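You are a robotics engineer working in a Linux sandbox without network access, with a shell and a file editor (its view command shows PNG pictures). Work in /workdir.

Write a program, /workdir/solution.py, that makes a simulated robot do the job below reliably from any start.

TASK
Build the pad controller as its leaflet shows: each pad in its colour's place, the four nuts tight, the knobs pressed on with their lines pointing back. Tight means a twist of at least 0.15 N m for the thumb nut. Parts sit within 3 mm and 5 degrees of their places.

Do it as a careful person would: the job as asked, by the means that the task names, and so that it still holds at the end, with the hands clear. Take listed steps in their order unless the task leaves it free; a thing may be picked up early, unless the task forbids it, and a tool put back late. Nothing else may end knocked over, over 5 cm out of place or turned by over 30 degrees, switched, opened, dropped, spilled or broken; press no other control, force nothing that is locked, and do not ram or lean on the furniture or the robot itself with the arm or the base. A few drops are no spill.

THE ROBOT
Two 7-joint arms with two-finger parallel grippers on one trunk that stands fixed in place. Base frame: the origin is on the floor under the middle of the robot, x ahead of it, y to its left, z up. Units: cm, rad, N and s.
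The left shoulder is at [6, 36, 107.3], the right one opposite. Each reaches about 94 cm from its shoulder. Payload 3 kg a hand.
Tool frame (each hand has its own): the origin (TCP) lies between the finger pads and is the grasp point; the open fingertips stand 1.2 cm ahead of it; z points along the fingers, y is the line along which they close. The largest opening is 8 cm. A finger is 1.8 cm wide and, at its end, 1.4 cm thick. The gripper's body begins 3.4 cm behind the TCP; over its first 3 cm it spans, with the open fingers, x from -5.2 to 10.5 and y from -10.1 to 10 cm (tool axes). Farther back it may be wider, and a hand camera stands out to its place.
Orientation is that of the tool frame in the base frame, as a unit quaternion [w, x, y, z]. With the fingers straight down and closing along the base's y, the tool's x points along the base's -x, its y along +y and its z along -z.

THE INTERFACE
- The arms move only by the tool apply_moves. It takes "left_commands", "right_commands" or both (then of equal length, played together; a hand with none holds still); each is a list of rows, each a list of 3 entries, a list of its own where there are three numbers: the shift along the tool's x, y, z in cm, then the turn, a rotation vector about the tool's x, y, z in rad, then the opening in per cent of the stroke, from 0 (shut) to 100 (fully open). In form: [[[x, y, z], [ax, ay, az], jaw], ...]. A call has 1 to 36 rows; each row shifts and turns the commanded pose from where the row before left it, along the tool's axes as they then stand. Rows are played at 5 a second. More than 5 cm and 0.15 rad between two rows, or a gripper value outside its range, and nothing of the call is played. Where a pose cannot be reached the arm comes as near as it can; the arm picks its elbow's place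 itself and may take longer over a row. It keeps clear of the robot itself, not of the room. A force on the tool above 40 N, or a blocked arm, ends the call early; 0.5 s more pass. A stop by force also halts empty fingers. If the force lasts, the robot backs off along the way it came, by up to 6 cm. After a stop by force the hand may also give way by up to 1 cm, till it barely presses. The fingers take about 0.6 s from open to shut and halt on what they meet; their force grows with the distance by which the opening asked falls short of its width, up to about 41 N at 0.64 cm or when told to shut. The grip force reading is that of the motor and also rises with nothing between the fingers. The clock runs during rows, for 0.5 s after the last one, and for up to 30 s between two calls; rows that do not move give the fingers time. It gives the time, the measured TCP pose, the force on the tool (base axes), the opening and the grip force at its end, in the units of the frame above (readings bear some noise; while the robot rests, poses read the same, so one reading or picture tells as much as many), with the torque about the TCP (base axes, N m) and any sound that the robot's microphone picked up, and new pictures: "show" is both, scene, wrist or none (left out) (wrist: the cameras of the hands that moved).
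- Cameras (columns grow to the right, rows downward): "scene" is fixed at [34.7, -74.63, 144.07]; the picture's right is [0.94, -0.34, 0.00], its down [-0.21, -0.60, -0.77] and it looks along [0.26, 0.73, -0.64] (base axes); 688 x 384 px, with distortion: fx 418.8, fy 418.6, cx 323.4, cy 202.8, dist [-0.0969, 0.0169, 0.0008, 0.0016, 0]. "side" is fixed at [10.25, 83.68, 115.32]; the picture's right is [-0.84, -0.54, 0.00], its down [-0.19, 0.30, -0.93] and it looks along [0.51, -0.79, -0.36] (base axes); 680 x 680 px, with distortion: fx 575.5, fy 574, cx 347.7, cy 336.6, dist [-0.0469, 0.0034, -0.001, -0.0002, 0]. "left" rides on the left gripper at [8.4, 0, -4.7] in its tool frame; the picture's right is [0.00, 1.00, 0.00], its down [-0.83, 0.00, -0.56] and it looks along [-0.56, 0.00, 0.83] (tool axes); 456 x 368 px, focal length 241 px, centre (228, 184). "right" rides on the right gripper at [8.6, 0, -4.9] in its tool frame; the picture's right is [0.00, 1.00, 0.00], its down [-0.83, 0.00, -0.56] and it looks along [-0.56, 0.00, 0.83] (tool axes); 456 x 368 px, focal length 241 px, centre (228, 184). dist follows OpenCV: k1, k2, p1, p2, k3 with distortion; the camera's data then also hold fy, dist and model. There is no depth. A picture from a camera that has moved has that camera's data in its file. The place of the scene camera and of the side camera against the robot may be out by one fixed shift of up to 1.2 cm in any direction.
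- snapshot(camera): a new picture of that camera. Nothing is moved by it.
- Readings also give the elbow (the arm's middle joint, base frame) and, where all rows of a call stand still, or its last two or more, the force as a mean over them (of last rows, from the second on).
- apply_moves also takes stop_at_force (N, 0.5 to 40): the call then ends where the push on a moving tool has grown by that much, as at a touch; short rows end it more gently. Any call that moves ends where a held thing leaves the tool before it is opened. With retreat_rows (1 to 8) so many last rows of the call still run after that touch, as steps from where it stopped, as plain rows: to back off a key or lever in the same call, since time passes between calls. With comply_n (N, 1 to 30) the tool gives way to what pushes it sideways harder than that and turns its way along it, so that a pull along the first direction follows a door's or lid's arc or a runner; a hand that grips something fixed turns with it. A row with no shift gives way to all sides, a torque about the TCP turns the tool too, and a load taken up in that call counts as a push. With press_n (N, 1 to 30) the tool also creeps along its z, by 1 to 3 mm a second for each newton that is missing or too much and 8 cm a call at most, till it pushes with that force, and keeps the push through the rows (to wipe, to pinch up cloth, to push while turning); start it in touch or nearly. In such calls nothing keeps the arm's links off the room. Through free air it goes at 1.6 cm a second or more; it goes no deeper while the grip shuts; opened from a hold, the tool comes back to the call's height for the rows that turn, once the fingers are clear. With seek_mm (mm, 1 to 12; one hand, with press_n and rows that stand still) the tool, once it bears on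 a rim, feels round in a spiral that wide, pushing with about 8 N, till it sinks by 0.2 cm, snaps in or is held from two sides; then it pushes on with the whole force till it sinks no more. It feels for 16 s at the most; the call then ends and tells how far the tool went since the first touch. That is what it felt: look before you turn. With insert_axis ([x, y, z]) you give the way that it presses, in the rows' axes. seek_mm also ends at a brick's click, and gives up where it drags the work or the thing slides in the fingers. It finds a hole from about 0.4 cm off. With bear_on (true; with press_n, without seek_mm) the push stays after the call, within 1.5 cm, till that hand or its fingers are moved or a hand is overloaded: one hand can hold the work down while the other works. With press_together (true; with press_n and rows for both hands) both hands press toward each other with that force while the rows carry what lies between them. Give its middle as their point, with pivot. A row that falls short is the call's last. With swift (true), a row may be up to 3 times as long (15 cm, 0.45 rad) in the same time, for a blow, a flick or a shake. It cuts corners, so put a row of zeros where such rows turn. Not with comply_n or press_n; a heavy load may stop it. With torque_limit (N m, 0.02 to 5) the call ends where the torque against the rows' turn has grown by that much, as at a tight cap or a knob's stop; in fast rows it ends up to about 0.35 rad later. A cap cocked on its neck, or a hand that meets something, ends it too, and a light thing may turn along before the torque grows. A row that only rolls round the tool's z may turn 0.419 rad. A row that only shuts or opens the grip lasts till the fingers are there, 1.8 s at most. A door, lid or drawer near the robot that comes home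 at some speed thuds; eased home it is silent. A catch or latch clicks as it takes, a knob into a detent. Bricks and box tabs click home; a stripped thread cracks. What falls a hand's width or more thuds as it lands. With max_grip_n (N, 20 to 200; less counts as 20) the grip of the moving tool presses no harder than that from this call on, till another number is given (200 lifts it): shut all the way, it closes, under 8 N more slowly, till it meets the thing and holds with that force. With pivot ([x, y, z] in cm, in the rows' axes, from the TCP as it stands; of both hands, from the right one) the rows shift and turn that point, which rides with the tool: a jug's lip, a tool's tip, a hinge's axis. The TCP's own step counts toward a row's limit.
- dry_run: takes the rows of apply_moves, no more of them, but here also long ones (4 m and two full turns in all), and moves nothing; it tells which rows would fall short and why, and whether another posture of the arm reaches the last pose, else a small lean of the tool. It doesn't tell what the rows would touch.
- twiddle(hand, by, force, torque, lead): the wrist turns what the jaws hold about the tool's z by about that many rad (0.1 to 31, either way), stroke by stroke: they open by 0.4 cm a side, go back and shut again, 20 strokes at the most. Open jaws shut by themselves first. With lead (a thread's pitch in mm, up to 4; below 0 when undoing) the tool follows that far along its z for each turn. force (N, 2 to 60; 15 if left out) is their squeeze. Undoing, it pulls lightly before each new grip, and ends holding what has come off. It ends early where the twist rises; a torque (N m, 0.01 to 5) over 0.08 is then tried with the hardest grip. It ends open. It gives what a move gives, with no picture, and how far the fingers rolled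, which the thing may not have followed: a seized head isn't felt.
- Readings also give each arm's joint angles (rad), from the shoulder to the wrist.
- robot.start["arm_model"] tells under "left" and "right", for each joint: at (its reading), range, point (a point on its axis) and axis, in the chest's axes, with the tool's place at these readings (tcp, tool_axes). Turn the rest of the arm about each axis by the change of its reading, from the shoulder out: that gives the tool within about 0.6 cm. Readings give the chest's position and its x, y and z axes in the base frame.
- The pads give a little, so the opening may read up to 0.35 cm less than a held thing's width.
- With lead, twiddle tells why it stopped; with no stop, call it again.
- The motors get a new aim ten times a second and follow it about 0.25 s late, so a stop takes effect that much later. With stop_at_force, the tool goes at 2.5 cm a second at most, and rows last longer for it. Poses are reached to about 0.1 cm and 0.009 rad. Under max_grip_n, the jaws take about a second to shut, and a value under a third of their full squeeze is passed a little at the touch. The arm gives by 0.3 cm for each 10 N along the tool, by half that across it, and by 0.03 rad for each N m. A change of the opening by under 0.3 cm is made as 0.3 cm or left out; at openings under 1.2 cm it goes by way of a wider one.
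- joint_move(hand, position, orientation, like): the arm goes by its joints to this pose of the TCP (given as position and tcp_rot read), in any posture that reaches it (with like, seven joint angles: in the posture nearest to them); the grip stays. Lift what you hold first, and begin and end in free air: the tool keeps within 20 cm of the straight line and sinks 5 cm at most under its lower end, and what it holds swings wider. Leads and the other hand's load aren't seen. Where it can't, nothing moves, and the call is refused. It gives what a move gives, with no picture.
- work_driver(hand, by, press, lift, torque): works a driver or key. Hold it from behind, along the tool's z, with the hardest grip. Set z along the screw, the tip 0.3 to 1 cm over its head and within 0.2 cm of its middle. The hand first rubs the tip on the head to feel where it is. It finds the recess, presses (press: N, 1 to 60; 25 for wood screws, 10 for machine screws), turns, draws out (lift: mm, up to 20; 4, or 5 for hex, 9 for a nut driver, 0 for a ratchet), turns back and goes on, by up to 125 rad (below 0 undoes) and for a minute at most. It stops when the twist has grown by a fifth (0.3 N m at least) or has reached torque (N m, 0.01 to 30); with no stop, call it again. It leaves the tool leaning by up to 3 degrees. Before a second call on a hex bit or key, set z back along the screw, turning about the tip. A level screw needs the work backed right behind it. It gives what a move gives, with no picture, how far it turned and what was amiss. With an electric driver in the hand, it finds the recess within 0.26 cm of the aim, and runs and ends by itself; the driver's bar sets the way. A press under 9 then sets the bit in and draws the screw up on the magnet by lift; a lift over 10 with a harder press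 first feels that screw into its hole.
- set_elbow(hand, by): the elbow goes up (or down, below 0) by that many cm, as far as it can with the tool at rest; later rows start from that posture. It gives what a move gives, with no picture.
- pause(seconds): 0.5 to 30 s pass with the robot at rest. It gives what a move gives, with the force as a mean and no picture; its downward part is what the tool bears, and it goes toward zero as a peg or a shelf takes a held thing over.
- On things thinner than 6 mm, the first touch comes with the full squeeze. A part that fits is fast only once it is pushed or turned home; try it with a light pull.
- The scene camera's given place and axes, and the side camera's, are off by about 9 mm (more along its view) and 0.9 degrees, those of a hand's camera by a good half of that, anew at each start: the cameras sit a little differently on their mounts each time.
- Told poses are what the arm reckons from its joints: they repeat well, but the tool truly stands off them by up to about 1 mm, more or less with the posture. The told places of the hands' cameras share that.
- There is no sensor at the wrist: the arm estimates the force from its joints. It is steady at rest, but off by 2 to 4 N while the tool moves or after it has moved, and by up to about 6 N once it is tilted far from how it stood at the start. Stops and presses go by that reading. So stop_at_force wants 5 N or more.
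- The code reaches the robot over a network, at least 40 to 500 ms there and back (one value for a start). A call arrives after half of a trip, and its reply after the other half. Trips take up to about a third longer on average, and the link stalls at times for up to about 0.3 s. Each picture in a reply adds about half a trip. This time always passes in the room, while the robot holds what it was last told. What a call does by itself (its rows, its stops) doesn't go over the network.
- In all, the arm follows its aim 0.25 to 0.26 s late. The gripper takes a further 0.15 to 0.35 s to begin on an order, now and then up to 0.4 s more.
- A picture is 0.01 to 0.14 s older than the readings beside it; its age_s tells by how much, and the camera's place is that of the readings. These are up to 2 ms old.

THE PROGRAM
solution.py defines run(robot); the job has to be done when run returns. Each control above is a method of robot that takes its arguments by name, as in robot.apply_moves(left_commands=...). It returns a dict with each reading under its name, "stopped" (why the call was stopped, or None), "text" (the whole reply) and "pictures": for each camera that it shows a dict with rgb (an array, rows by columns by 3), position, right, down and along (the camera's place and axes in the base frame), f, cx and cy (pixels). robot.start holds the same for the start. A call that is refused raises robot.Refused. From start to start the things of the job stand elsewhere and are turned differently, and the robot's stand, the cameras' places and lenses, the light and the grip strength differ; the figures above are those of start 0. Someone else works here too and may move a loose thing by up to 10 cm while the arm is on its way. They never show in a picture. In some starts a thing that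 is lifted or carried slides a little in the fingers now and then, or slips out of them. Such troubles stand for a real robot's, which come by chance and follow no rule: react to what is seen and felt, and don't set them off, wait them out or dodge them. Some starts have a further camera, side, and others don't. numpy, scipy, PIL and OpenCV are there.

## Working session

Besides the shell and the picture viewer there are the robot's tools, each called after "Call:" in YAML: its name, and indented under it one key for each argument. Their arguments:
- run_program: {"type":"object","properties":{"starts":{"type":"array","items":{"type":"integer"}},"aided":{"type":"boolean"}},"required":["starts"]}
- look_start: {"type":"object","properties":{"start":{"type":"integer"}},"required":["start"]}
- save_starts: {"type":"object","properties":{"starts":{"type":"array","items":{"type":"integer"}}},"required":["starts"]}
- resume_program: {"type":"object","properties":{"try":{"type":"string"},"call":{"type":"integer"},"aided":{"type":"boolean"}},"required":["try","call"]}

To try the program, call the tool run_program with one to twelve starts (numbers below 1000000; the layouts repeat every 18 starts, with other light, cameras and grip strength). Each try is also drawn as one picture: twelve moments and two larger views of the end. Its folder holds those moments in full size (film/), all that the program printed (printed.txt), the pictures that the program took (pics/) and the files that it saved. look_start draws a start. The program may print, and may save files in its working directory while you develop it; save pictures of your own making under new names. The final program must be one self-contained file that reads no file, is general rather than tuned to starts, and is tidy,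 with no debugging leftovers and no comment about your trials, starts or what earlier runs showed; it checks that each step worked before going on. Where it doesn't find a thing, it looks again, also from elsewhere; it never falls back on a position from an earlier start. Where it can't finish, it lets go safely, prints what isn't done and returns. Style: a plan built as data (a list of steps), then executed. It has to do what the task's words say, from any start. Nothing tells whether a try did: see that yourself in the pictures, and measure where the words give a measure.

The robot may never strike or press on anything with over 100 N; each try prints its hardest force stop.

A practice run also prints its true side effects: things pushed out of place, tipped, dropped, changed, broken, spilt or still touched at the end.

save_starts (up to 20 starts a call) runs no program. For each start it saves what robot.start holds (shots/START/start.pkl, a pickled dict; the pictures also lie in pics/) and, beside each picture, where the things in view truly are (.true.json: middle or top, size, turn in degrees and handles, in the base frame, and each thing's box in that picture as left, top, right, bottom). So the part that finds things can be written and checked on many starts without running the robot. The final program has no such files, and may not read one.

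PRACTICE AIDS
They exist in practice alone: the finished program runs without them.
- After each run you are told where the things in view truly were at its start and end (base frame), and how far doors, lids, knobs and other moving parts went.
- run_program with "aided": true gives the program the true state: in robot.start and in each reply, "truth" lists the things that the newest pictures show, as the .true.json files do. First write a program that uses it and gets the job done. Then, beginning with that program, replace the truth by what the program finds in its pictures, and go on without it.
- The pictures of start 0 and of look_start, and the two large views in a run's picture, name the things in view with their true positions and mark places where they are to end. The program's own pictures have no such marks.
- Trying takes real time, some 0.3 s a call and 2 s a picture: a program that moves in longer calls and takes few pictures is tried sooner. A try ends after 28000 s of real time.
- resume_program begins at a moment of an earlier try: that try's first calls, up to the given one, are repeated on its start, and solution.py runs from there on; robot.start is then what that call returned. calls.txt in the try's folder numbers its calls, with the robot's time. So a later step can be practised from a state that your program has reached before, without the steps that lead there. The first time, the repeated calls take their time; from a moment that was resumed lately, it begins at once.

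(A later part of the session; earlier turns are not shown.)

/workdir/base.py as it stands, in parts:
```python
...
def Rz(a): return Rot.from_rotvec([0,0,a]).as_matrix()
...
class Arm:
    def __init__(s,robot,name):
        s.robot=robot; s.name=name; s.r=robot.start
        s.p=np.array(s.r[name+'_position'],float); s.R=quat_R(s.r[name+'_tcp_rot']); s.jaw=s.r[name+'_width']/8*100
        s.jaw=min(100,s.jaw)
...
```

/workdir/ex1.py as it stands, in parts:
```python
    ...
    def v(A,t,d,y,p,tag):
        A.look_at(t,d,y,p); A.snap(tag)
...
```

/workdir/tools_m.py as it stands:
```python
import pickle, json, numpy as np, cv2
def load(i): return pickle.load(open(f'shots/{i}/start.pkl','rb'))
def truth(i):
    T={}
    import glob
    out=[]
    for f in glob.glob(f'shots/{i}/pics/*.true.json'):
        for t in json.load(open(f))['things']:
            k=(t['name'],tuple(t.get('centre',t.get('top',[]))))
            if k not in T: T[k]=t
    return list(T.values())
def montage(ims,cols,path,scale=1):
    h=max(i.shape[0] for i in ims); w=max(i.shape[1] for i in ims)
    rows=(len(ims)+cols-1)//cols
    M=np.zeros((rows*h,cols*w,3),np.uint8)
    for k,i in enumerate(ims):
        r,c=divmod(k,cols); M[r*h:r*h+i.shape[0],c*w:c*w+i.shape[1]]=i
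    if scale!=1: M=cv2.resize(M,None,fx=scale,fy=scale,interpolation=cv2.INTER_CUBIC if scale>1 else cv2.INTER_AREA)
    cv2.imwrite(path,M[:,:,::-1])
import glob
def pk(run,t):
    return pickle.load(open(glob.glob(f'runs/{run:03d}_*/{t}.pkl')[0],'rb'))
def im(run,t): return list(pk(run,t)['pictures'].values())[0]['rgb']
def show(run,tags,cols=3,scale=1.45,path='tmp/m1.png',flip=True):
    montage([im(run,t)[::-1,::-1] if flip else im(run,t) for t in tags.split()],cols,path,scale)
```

View /workdir/tmp/m1.png

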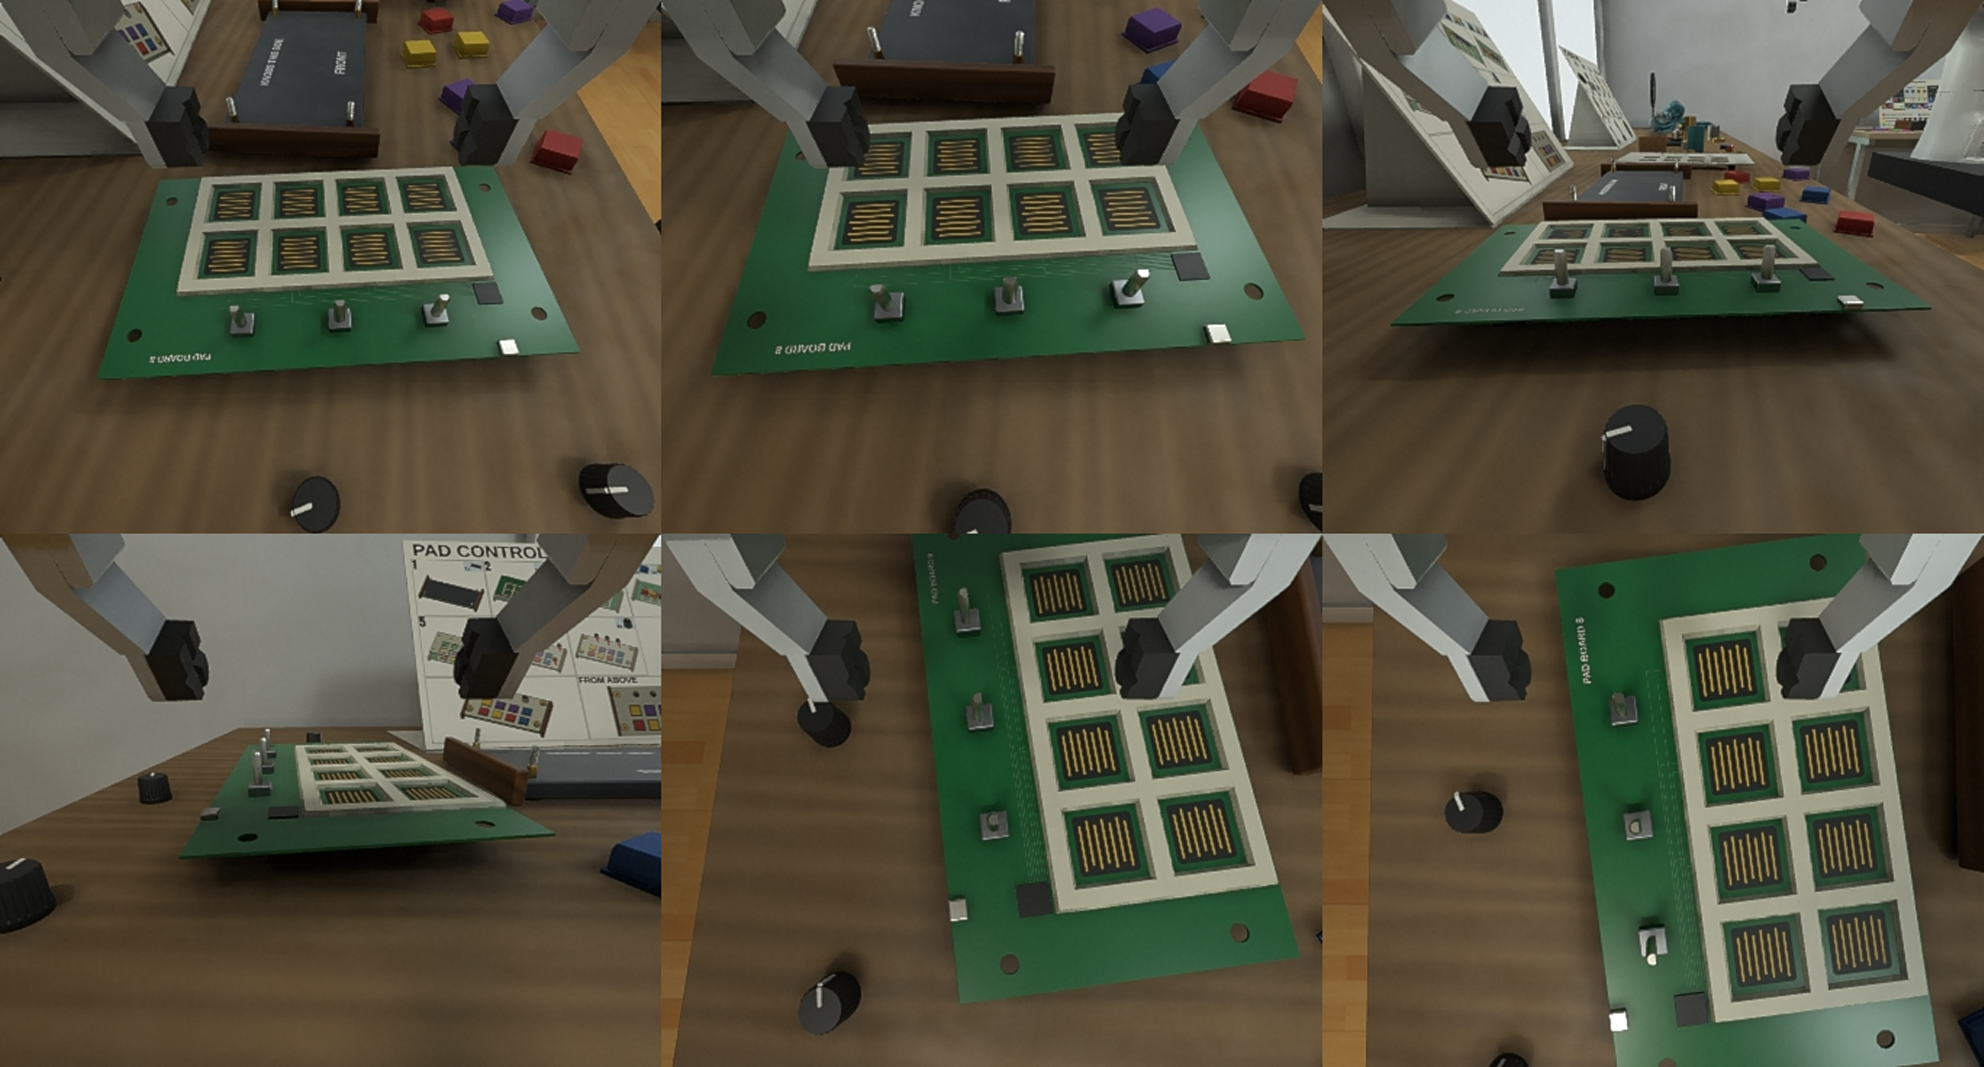

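View /workdir/tmp/m2.png

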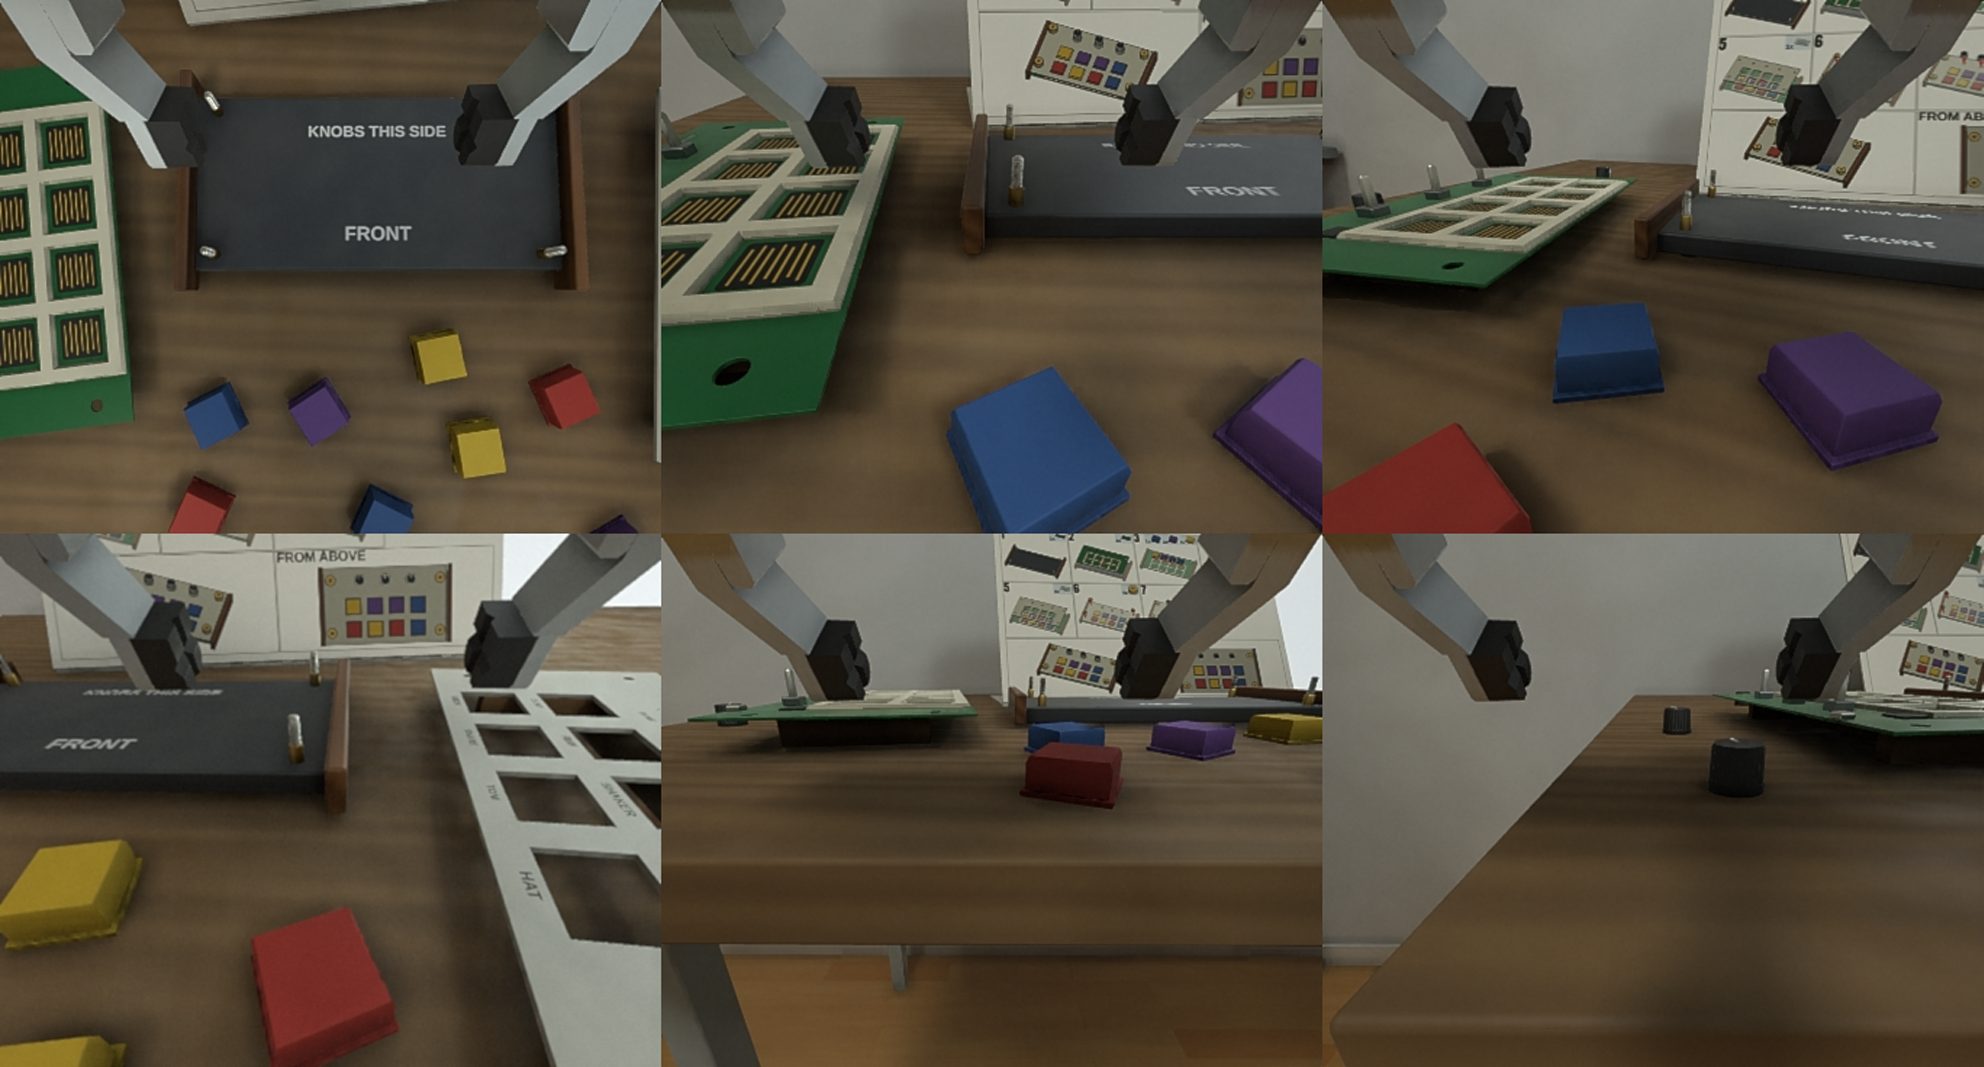

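View /workdir/tmp/m3.png

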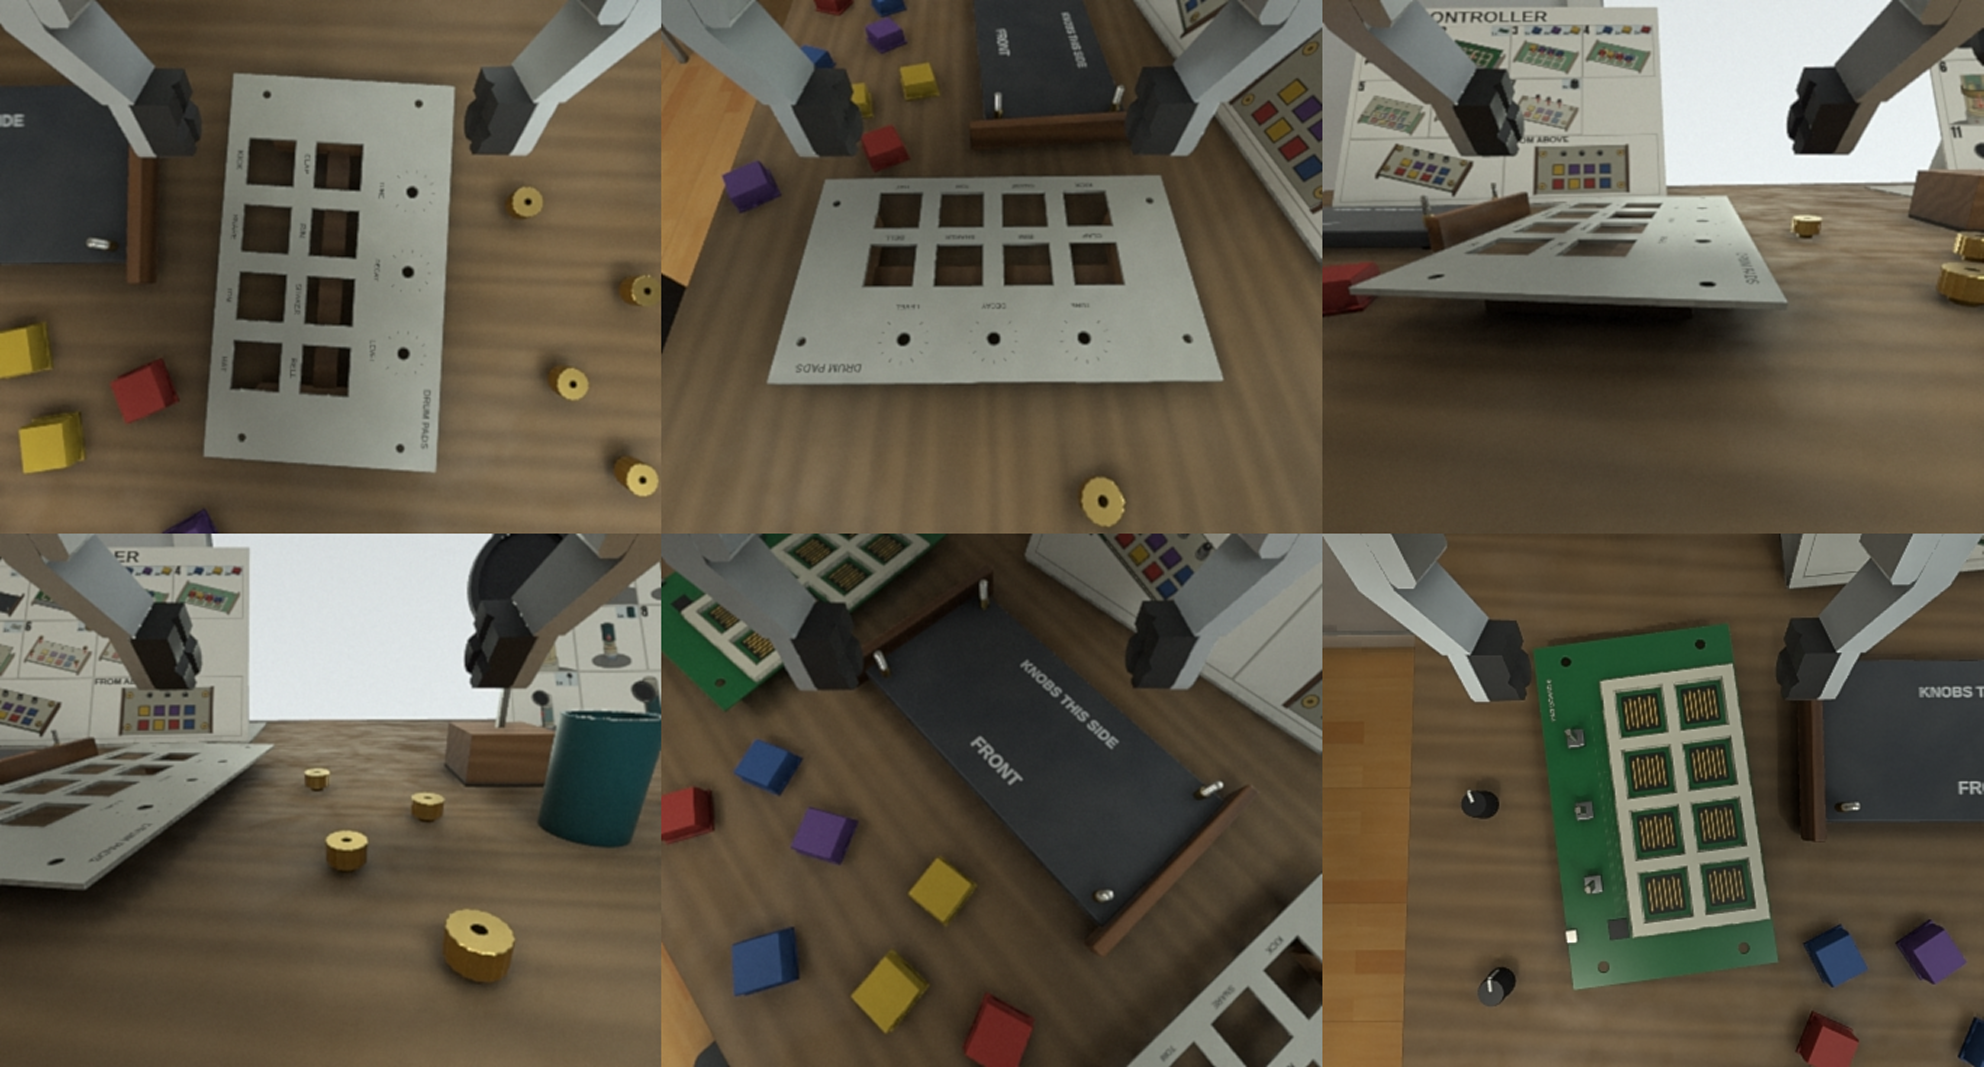

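```bash
cd /workdir && cat >> tools_m.py <<'E'
from base import Rz,Rx,Ry,quat_R,Rot
def cam(run,t): return list(pk(run,t)['pictures'].values())[0]
def proj(c,P):
    d=np.asarray(P,float)-c['position']; z=d@c['along']
    return np.stack([c['cx']+c['f']*(d@c['right'])/z,c['cy']+c['f']*(d@c['down'])/z],-1)
def rect(c,o,yaw,hx,hy,s=50,grid=True):
    xs=np.arange(-hx*s,hx*s+1)/s; ys=-np.arange(-hy*s,hy*s+1)/s
    X,Y=np.meshgrid(xs,ys); P=np.stack([X,Y,0*X],-1)@Rz(yaw).T+o
    uv=(proj(c,P)-0.5).astype(np.float32)
    I=cv2.remap(c['rgb'],uv[...,0],uv[...,1],cv2.INTER_CUBIC)
    if grid:
        J=I.copy()
        for x in range(-int(hx),int(hx)+1):
            u=int((x+hx)*s); cv2.line(J,(u,0),(u,I.shape[0]),(255,0,255),1); cv2.putText(I,str(x),(u+2,12),0,0.45,(255,255,0))
        for y in range(-int(hy),int(hy)+1):
            u=int((hy-y)*s); cv2.line(J,(0,u),(I.shape[1],u),(255,0,255),1); cv2.putText(I,str(y),(2,u-2),0,0.45,(255,255,0))
        I=cv2.addWeighted(I,.7,J,.3,0)
    return I
E
python3 -c "
from tools_m import *
a=rect(cam(4,'f0'),np.array([67,-17.6,76.2]),np.radians(176),14,9,36)
b=rect(cam(3,'board2'),np.array([68.9,32.8,76.16]),np.radians(7),14,9,36)
c=rect(cam(4,'c0'),np.array([70.5,8,75.4]),np.radians(-90),15,9,33.5)
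d=rect(cam(3,'case1'),np.array([70.5,8,75.4]),np.radians(-90),15,9,33.5)
montage([a,b,c,d],2,'tmp/m1.png')
"
```

```text
(no output)
```

View /workdir/tmp/m1.png

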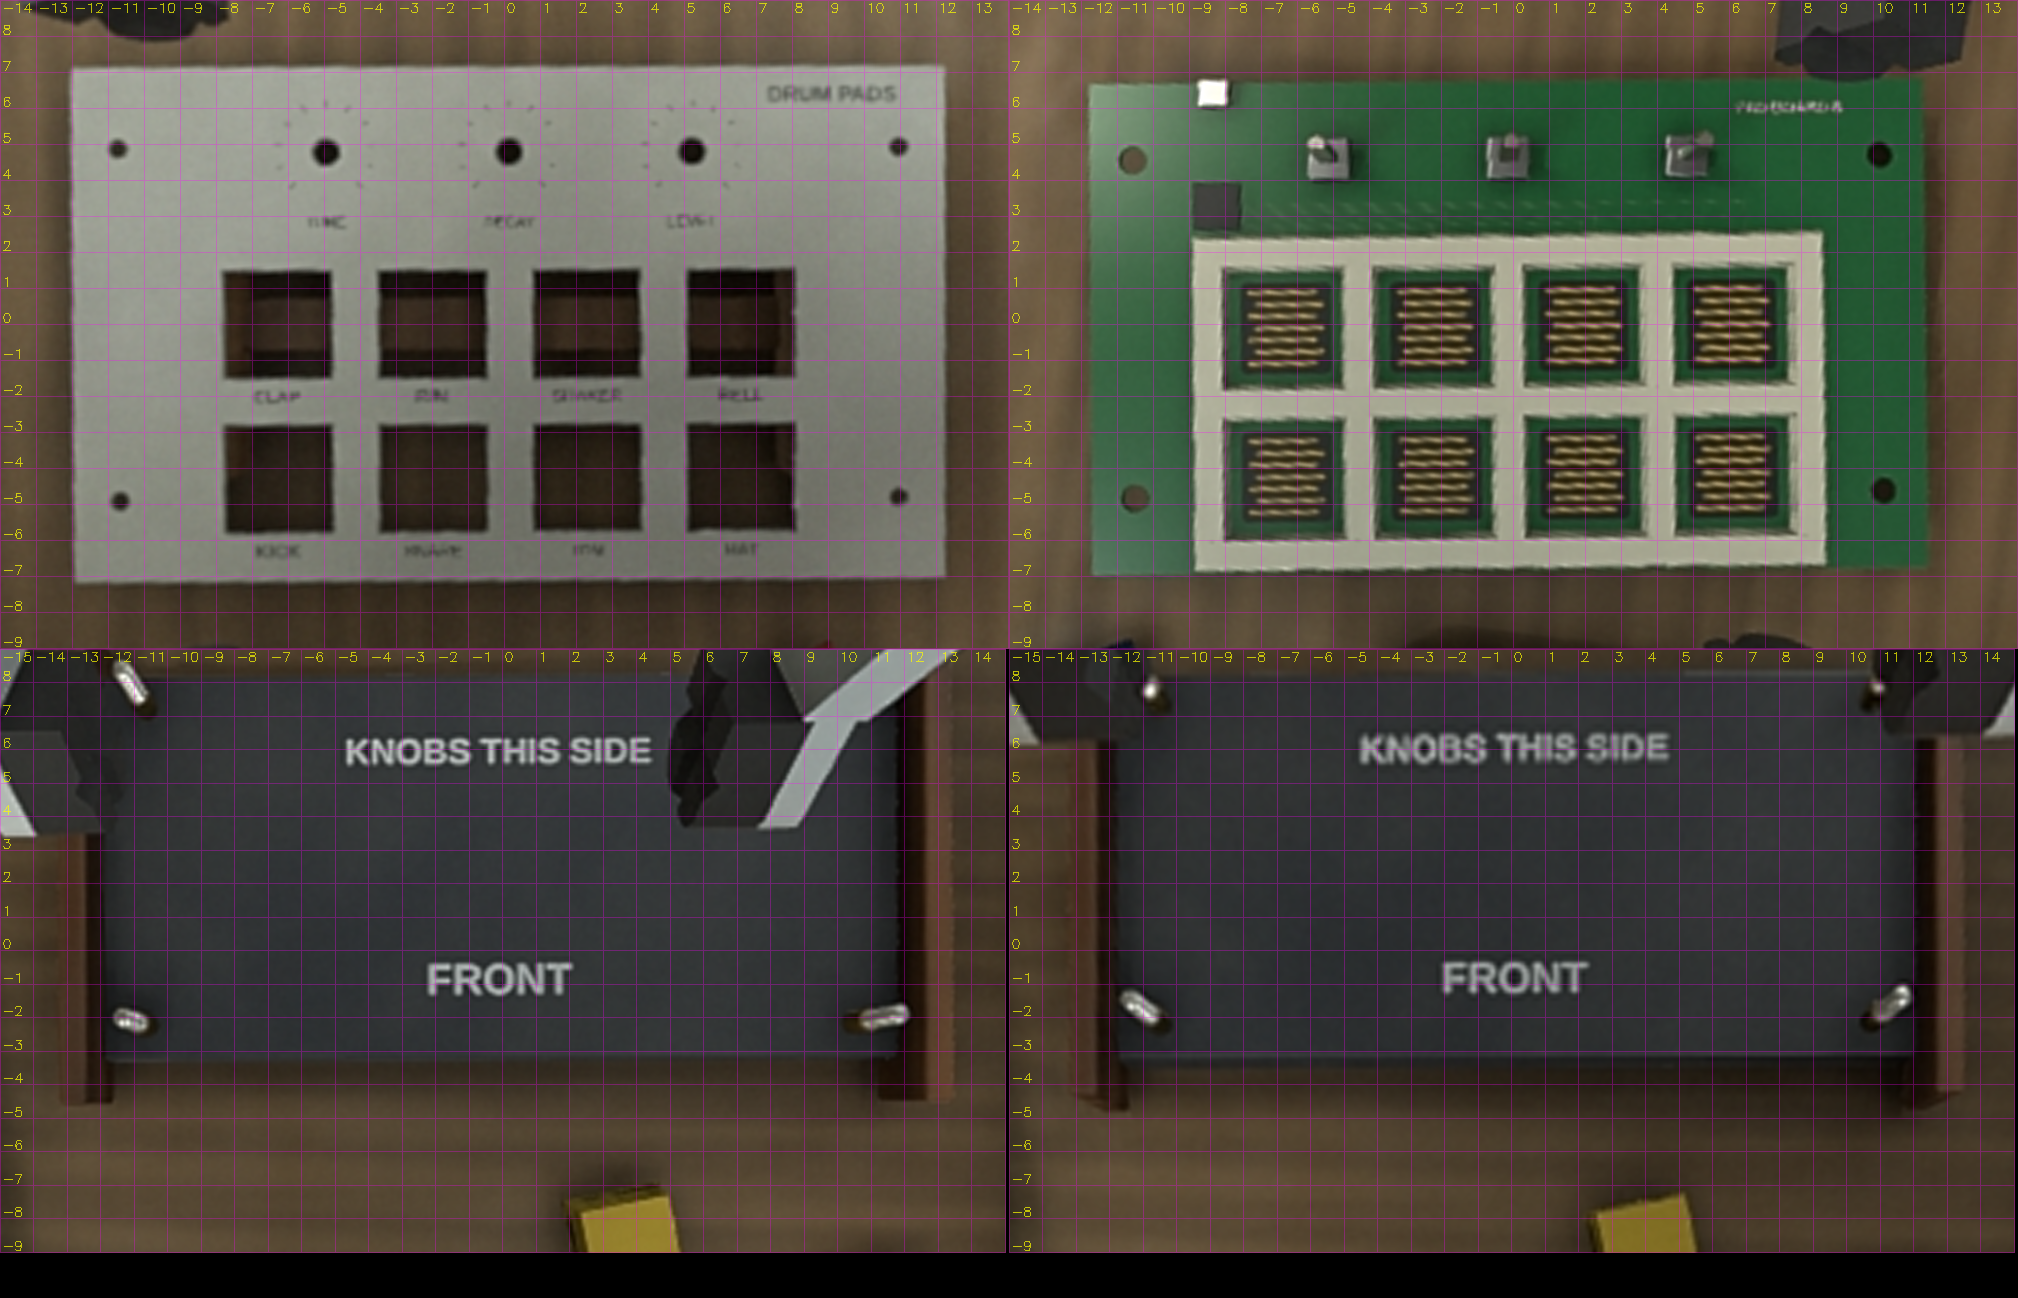

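```bash
cd /workdir && cat > meas.py <<'E'
from tools_m import *
from scipy.optimize import least_squares
from scipy.ndimage import map_coordinates
def seg(a,b,step=0.35,trim=0.25):
    a=np.array(a,float);b=np.array(b,float);L=np.linalg.norm(b-a);t=(b-a)/L
    n=max(2,int(round(L/step))) if np.isscalar(step) else step[0]
    s=np.linspace(trim,L-trim,n)
    return a+s[:,None]*t,np.tile(t,(n,1))
def box(cx,cy,hx,hy,z,n=6):
    c=[(cx-hx,cy-hy,z),(cx+hx,cy-hy,z),(cx+hx,cy+hy,z),(cx-hx,cy+hy,z)]
    return [seg(c[i],c[(i+1)%4],[n],min(hx,hy)*0.2) for i in range(4)]
def ring(cx,cy,r,z,n=12):
    a=np.arange(n)*2*np.pi/n
    return [(np.stack([cx+r*np.cos(a),cy+r*np.sin(a),z+0*a],1),np.stack([-np.sin(a),np.cos(a),0*a],1))]
def corr(c,d):
    C=np.stack([c['right'],c['down'],c['along']],1)
    U,_,V=np.linalg.svd(C);C=U@V
    C2=C@Rot.from_rotvec(d[3:6]).as_matrix()
    return dict(c,position=c['position']+C@d[:3],right=C2[:,0],down=C2[:,1],along=C2[:,2],f=c['f']*(1+(d[6] if len(d)>6 else 0)))
def search(ch,uv,tn,pol,r,th=3):
    nr=np.stack([tn[:,1],-tn[:,0]],1)
    s=np.arange(-r-1,r+1.01,0.25)
    prof=0
    for o in (-1,0,1):
        q=uv[:,None]+s[None,:,None]*nr[:,None]+o*tn[:,None]*0.8-0.5
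        prof=prof+map_coordinates(ch,[q[...,1],q[...,0]],order=3,mode='nearest',prefilter=False)/3
    g=(prof[:,4:]-prof[:,:-4]); ss=s[2:-2]
    g=np.where(pol[:,None]==0,np.abs(g),g*pol[:,None])
    k=np.argmax(g[:,1:-1]*np.exp(-0.5*(ss[1:-1]/r/1.2)**2),1)+1
    i=np.arange(len(k))
    for _ in range(3):
        k=np.clip(k+(g[i,k+1]>g[i,k])-1*(g[i,k-1]>g[i,k]),1,len(ss)-2)
    a,b,c=g[i,k-1],g[i,k],g[i,k+1]
    off=ss[k]+0.25*0.5*(a-c)/np.minimum(a-2*b+c,-1e-6)
    ok=(b>th)&(b>=a)&(b>=c)&(uv[:,0]>3)&(uv[:,0]<453)&(uv[:,1]>3)&(uv[:,1]<365)
    return uv+off[:,None]*nr,nr,ok
def fmask(c):
    m=np.zeros((368,456),np.uint8)
    for poly in ([(0,368),(0,330),(90,270),(108,245),(148,245),(148,315),(100,345),(80,368)],):
        P=np.array(poly);cv2.fillPoly(m,[P],1);P[:,0]=456-P[:,0];cv2.fillPoly(m,[P],1)
    return cv2.dilate(m,np.ones((15,15)))
def bundle(cams,model,x0,names,fixed,d0,chan,rs=(10,6,3,2,2,1.5),fit_cam=True,draw=None,nd=6):
    x=dict(x0); d=np.array(d0,float)
    free=[n for n in x if n not in fixed]
    chans=[chan(c['rgb'].astype(np.float32)) for c in cams]
    def world(x):
        m=model(x);P=np.vstack([e[0] for e in m]);T=np.vstack([e[1] for e in m])
        pol=np.concatenate([np.full(len(e[0]),e[2]) for e in m]); side=np.concatenate([np.full(len(e[0]),e[3] if len(e)>3 else 0) for e in m])
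        chn=np.concatenate([np.full(len(e[0]),e[4] if len(e)>4 else 0) for e in m])
        R=Rz(x['yaw']);return P@R.T+[x['X'],x['Y'],x['Z']],T@R.T,pol,side,chn
    for r in rs:
        obs=[];P,T,pol,side,chn=world(x)
        for c,ch in zip(cams,chans):
            cc=corr(c,d);uv=proj(cc,P);tn=proj(cc,P+0.01*T)-uv;tn/=np.linalg.norm(tn,axis=1)[:,None]
            q=np.zeros_like(uv);nr=q.copy();ok=np.zeros(len(q),bool)
            for j in set(chn):
                s=chn==j;q[s],nr[s],ok[s]=search(ch[j],uv[s],tn[s],pol[s],r)
            ok&=fmask(c)[np.clip(uv[:,1].astype(int),0,367),np.clip(uv[:,0].astype(int),0,455)]==0
            out=np.cross(T,[0,0,1]); face=((cc['position']-P)*out).sum(1)/np.linalg.norm(cc['position']-P,axis=1)
            ok&=(side==0)|(side*face>0)
            obs.append((q,nr,ok))
        def res(v):
            xx=dict(x);xx.update(zip(free,v));dd=v[len(free):] if fit_cam else d
            P,T,pol,side,chn=world(xx)
            return np.concatenate([(((proj(corr(c,dd),P)-q)*nr).sum(1)+xx.get('bias',0)*pol*(chn==0))[ok] for c,(q,nr,ok) in zip(cams,obs)]+[np.array([xx[n]-x0[n] for n in free])*0.3])
        v0=[x[n] for n in free]+(list(d) if fit_cam else [])
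        s=least_squares(res,v0,loss='cauchy',f_scale=max(0.2,r/6),x_scale='jac',max_nfev=25)
        x.update(zip(free,s.x)); 
        if fit_cam: d=s.x[len(free):]
    print('n',len(s.fun),'med',np.median(abs(s.fun)).round(3),{k:round(float(v),3) for k,v in x.items()},d.round(4))
    if draw:
        ims=[];P=world(x)[0]
        for c,(q,nr,ok) in zip(cams,obs):
            I=cv2.resize(c['rgb'],None,fx=2,fy=2,interpolation=cv2.INTER_CUBIC);uv=proj(corr(c,d),P)
            for u,o in zip(uv,ok): 
                if abs(u).max()<2000: cv2.circle(I,tuple((u*2-0.5).round().astype(int).tolist()),1,(255,0,255) if o else (0,255,255),-1)
            ims.append(I)
        montage(ims[:4],2,draw)
    return x,d
def tag(l,*a): return [e+a for e in l]
E
cat > m1.py <<'E'
from meas import *
def plate(x):
    m=[]
    m+=tag(box(0,0,x['hx'],x['hy'],0,20),1,-1)
    for i in range(4):
        for j in range(2):
            m+=tag(box((i-1.5)*x['pitch'],x['y0']-j*x['pitchy'],x['w'],x['w'],0),-1,1)
    for a in (-1,1):
        for b in (-1,1): m+=tag(ring(a*x['sx'],x['sy0']+b*x['sy'],x['sr'],0),-1,1)
    for a in (-1,0,1): m+=tag(ring(a*x['kx'],x['ky'],x['kr'],0),-1,1)
    return m
cams=[cam(4,t) for t in 'f0 f1 f2 f3'.split()]+[cam(3,'plate1'),cam(3,'plate2')]
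x0=dict(X=67,Y=-17.6,Z=76.2,yaw=np.radians(176),hx=12.4,hy=7.3,pitch=4.4,pitchy=4.4,y0=0,w=1.53,sx=11.1,sy=5,sy0=0,sr=0.27,kx=5.2,ky=4.9,kr=0.37,bias=0)
gray=lambda I:[I.mean(2)]
geo=[k for k in x0 if k not in('X','Y','Z','yaw')]
x,d=bundle(cams,plate,x0,None,geo,np.zeros(6),gray,rs=(10,8,6,4))
x,d=bundle(cams,plate,x,None,[],d,gray,rs=(3,2,2,1.5),draw='tmp/m1.png')
x,d=bundle(cams,plate,x,None,[],np.r_[d,0],gray,rs=(2,1.5))
E
time python3 m1.py
```

```text
n 1113 med 0.151 {'X': 66.831, 'Y': -17.497, 'Z': 76.184, 'yaw': 3.07, 'hx': 12.4, 'hy': 7.3, 'pitch': 4.4, 'pitchy': 4.4, 'y0': 0.0, 'w': 1.53, 'sx': 11.1, 'sy': 5.0, 'sy0': 0.0, 'sr': 0.27, 'kx': 5.2, 'ky': 4.9, 'kr': 0.37, 'bias': 0.0} [ 0.0305  0.081  -0.4924  0.0047  0.0049  0.0062]
n 1126 med 0.101 {'X': 66.833, 'Y': -17.493, 'Z': 76.149, 'yaw': 3.07, 'hx': 12.26, 'hy': 7.209, 'pitch': 4.353, 'pitchy': 4.351, 'y0': 0.003, 'w': 1.563, 'sx': 10.99, 'sy': 4.949, 'sy0': 0.002, 'sr': 0.274, 'kx': 5.151, 'ky': 4.853, 'kr': 0.39, 'bias': -0.451} [ 0.0336  0.0384 -0.2786  0.0031  0.0048  0.0063]
n 1126 med 0.098 {'X': 66.834, 'Y': -17.494, 'Z': 76.166, 'yaw': 3.07, 'hx': 12.329, 'hy': 7.249, 'pitch': 4.377, 'pitchy': 4.375, 'y0': 0.003, 'w': 1.572, 'sx': 11.046, 'sy': 4.974, 'sy0': 0.002, 'sr': 0.273, 'kx': 5.179, 'ky': 4.88, 'kr': 0.393, 'bias': -0.458} [ 0.0341  0.0648 -0.3289  0.004   0.0047  0.0065 -0.0042]
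real	0m1.702s
user	0m3.026s
sys	0m0.064s
```

View /workdir/tmp/m1.png

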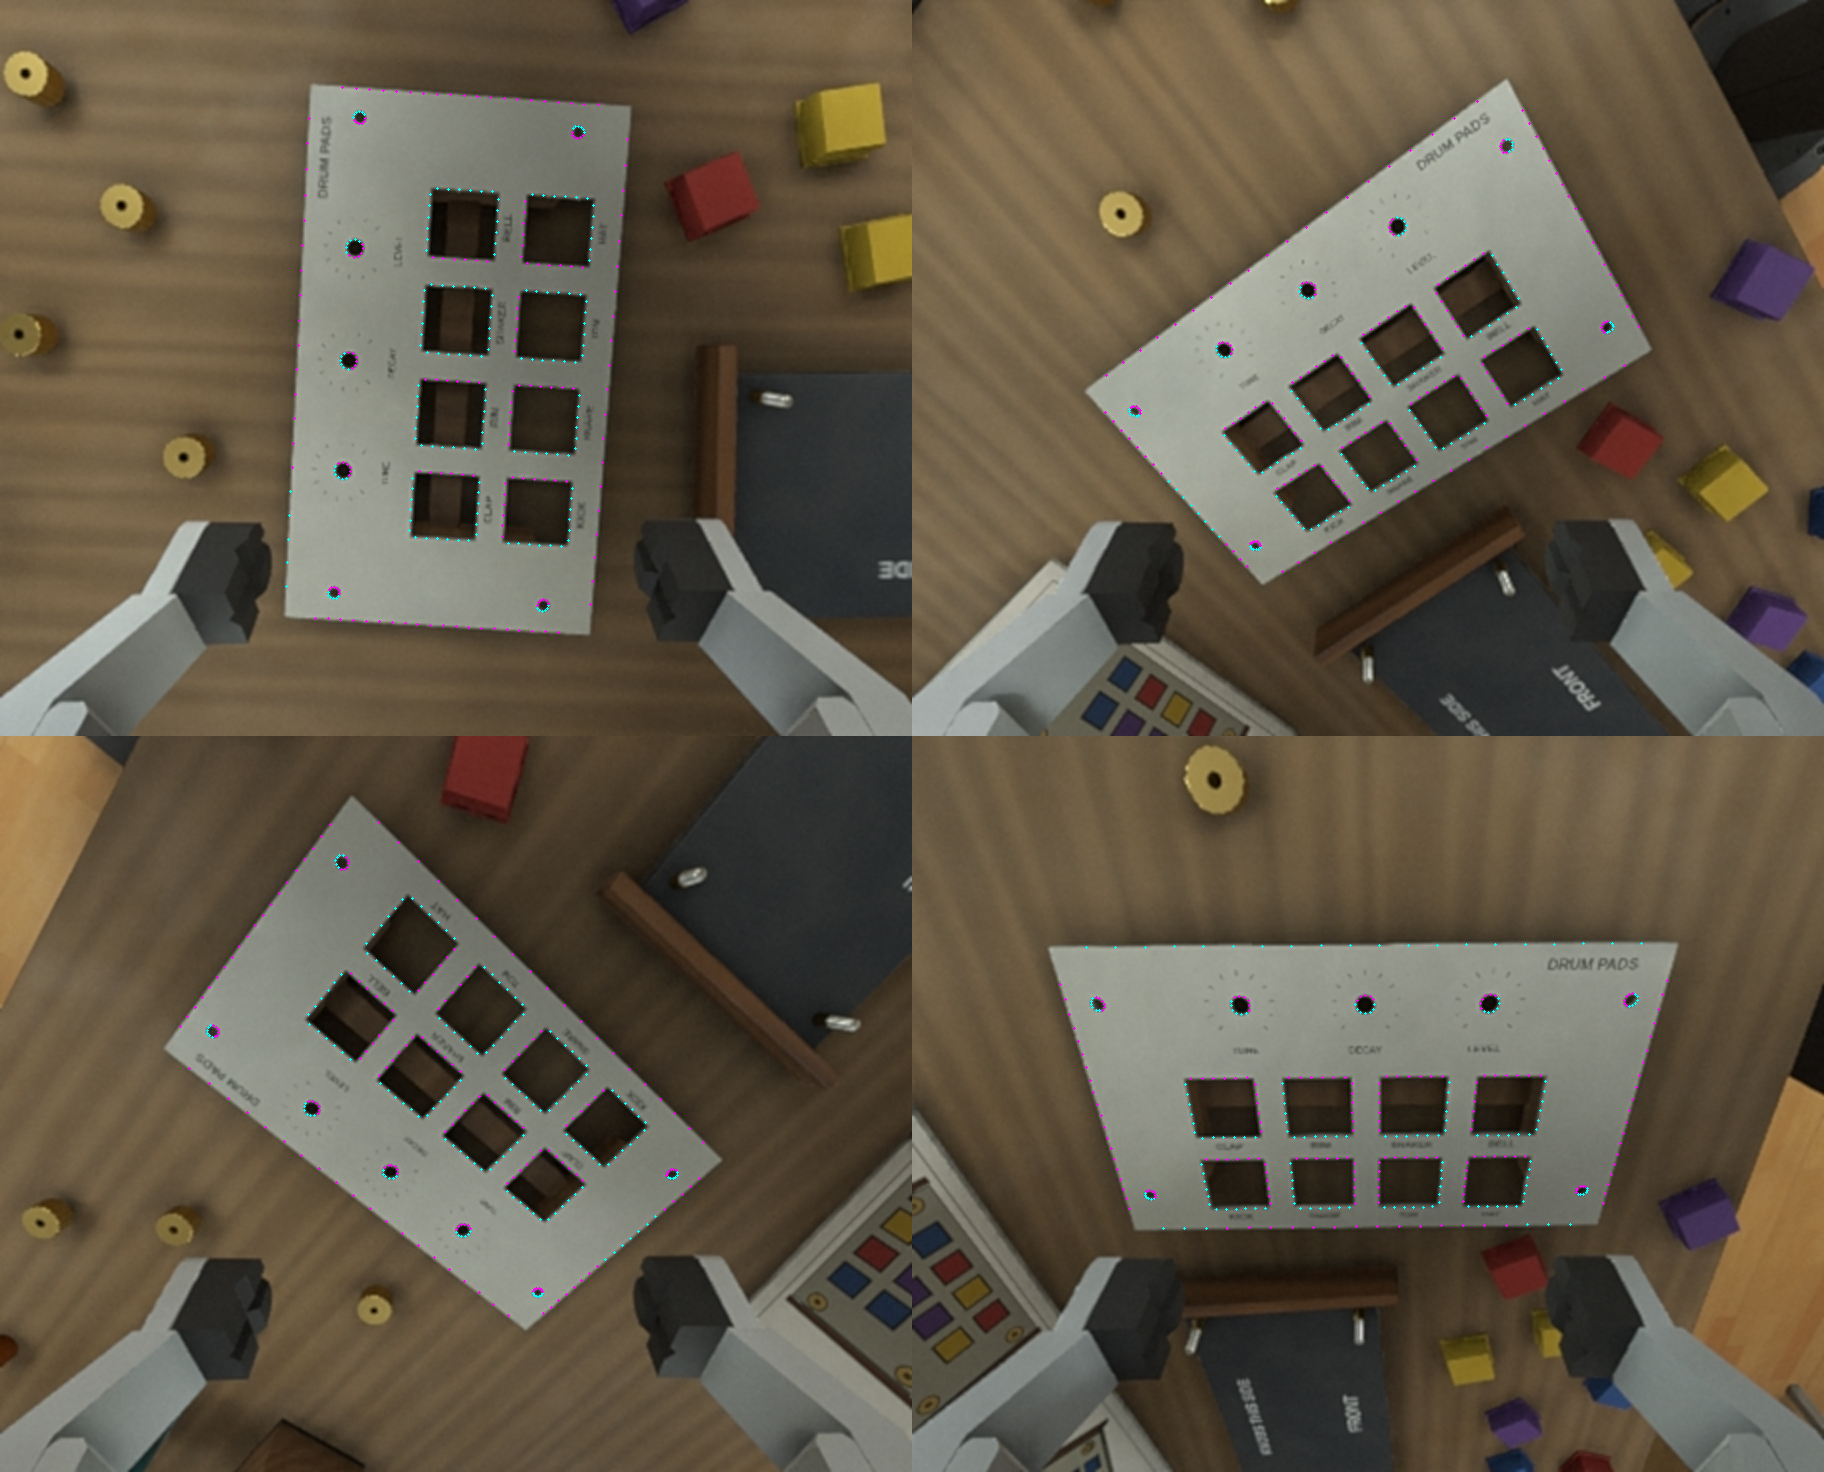

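```bash
cd /workdir && cat >> m1.py <<'E'
print('linear')
lin=lambda I:[255*((I/255)**2.2).mean(2)]
x.update(hx=12.4,hy=7.3,pitch=4.4,pitchy=4.4)
x,d=bundle(cams,plate,x,None,['hx','hy','pitch','pitchy'],d[:6],lin,rs=(3,2,1.5))
x,d=bundle(cams,plate,x,None,['hx','hy','pitch','pitchy'],np.r_[d,0],lin,rs=(2,1.5))
def board(x):
    m=[]
    g=x['gz']
    m+=tag(box(0,0,x['hx'],x['hy'],0,20),1,-1,1)
    m+=tag(box(0,-2.2,x['gx'],x['gy'],g,12),1,-1)
    for i in range(4):
        for j in range(2):
            m+=tag(box((i-1.5)*4.4,-j*4.4,x['w'],x['w'],g),-1,1)
            m+=tag(box((i-1.5)*4.4,-j*4.4,x['w'],x['w'],0),-1,-1) if 0 else []
            m+=tag(box((i-1.5)*4.4,-j*4.4,x['cw'],x['cw'],x['cz'],3),-1,0,1)
    for a in (-1,1):
        for b in (-1,1): m+=tag(ring(a*x['sx'],b*x['sy'],x['sr'],0),-1,1,1)
    return m
cams=[cam(4,t) for t in 'b0 b1 b2 b3 b5 b7 b8'.split()]+[cam(3,'board2'),cam(3,'board1'),cam(3,'board3')]
x0=dict(X=68.9,Y=32.8,Z=76.16,yaw=np.radians(7),hx=12.4,hy=7.3,gz=0.4,gx=9.0,gy=4.7,w=1.73,cw=1.25,cz=0,sx=11.1,sy=5,sr=0.38,bias=0)
def ch(I):
    L=255*(I/255)**2.2
    return [L.mean(2),(L[...,1]-L[...,0])*3]
geo=[k for k in x0 if k not in('X','Y','Z','yaw')]
x,d=bundle(cams,board,x0,None,geo,[0,0,-1,0,0,0],ch,rs=(10,8,6,4))
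x,d=bundle(cams,board,x,None,['sx','sy'],d,ch,rs=(3,2,2,1.5),draw='tmp/m1.png')
x,d=bundle(cams,board,x,None,['sx','sy'],np.r_[d,0],ch,rs=(2,1.5))
E
time python3 m1.py | tail -6
```

```text
linear
n 1122 med 0.102 {'X': 66.83, 'Y': -17.494, 'Z': 76.171, 'yaw': 3.07, 'hx': 12.4, 'hy': 7.3, 'pitch': 4.4, 'pitchy': 4.4, 'y0': 0.001, 'w': 1.575, 'sx': 11.111, 'sy': 5.0, 'sy0': 0.002, 'sr': 0.277, 'kx': 5.204, 'ky': 4.902, 'kr': 0.402, 'bias': -0.04} [ 0.0326  0.0611 -0.5216  0.004   0.0049  0.0065]
n 1122 med 0.1 {'X': 66.832, 'Y': -17.495, 'Z': 76.19, 'yaw': 3.069, 'hx': 12.4, 'hy': 7.3, 'pitch': 4.4, 'pitchy': 4.4, 'y0': 0.001, 'w': 1.578, 'sx': 11.104, 'sy': 4.996, 'sy0': 0.003, 'sr': 0.273, 'kx': 5.204, 'ky': 4.902, 'kr': 0.403, 'bias': -0.08} [ 0.0336  0.0957 -0.4305  0.0052  0.0048  0.0067 -0.0052]
n 2868 med 0.581 {'X': 68.916, 'Y': 32.823, 'Z': 76.071, 'yaw': 0.12, 'hx': 12.4, 'hy': 7.3, 'gz': 0.4, 'gx': 9.0, 'gy': 4.7, 'w': 1.73, 'cw': 1.25, 'cz': 0.0, 'sx': 11.1, 'sy': 5.0, 'sr': 0.38, 'bias': 0.0} [-7.390e-02  1.810e-01 -1.375e+00  5.000e-04  6.500e-03  1.190e-02]
n 2869 med 0.177 {'X': 68.908, 'Y': 32.828, 'Z': 76.104, 'yaw': 0.122, 'hx': 12.387, 'hy': 7.31, 'gz': 0.284, 'gx': 9.227, 'gy': 4.817, 'w': 1.788, 'cw': 1.336, 'cz': 0.039, 'sx': 11.1, 'sy': 5.0, 'sr': 0.399, 'bias': -0.078} [ 0.0398 -0.0047 -1.4246 -0.0056  0.0027  0.0087]
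n 2865 med 0.177 {'X': 68.908, 'Y': 32.828, 'Z': 76.106, 'yaw': 0.124, 'hx': 12.382, 'hy': 7.305, 'gz': 0.276, 'gx': 9.224, 'gy': 4.818, 'w': 1.784, 'cw': 1.336, 'cz': 0.033, 'sx': 11.1, 'sy': 5.0, 'sr': 0.406, 'bias': -0.053} [ 0.0311 -0.0104 -1.4832 -0.0058  0.003   0.007   0.0031]
real	0m5.780s
user	0m10.956s
sys	0m0.050s
```

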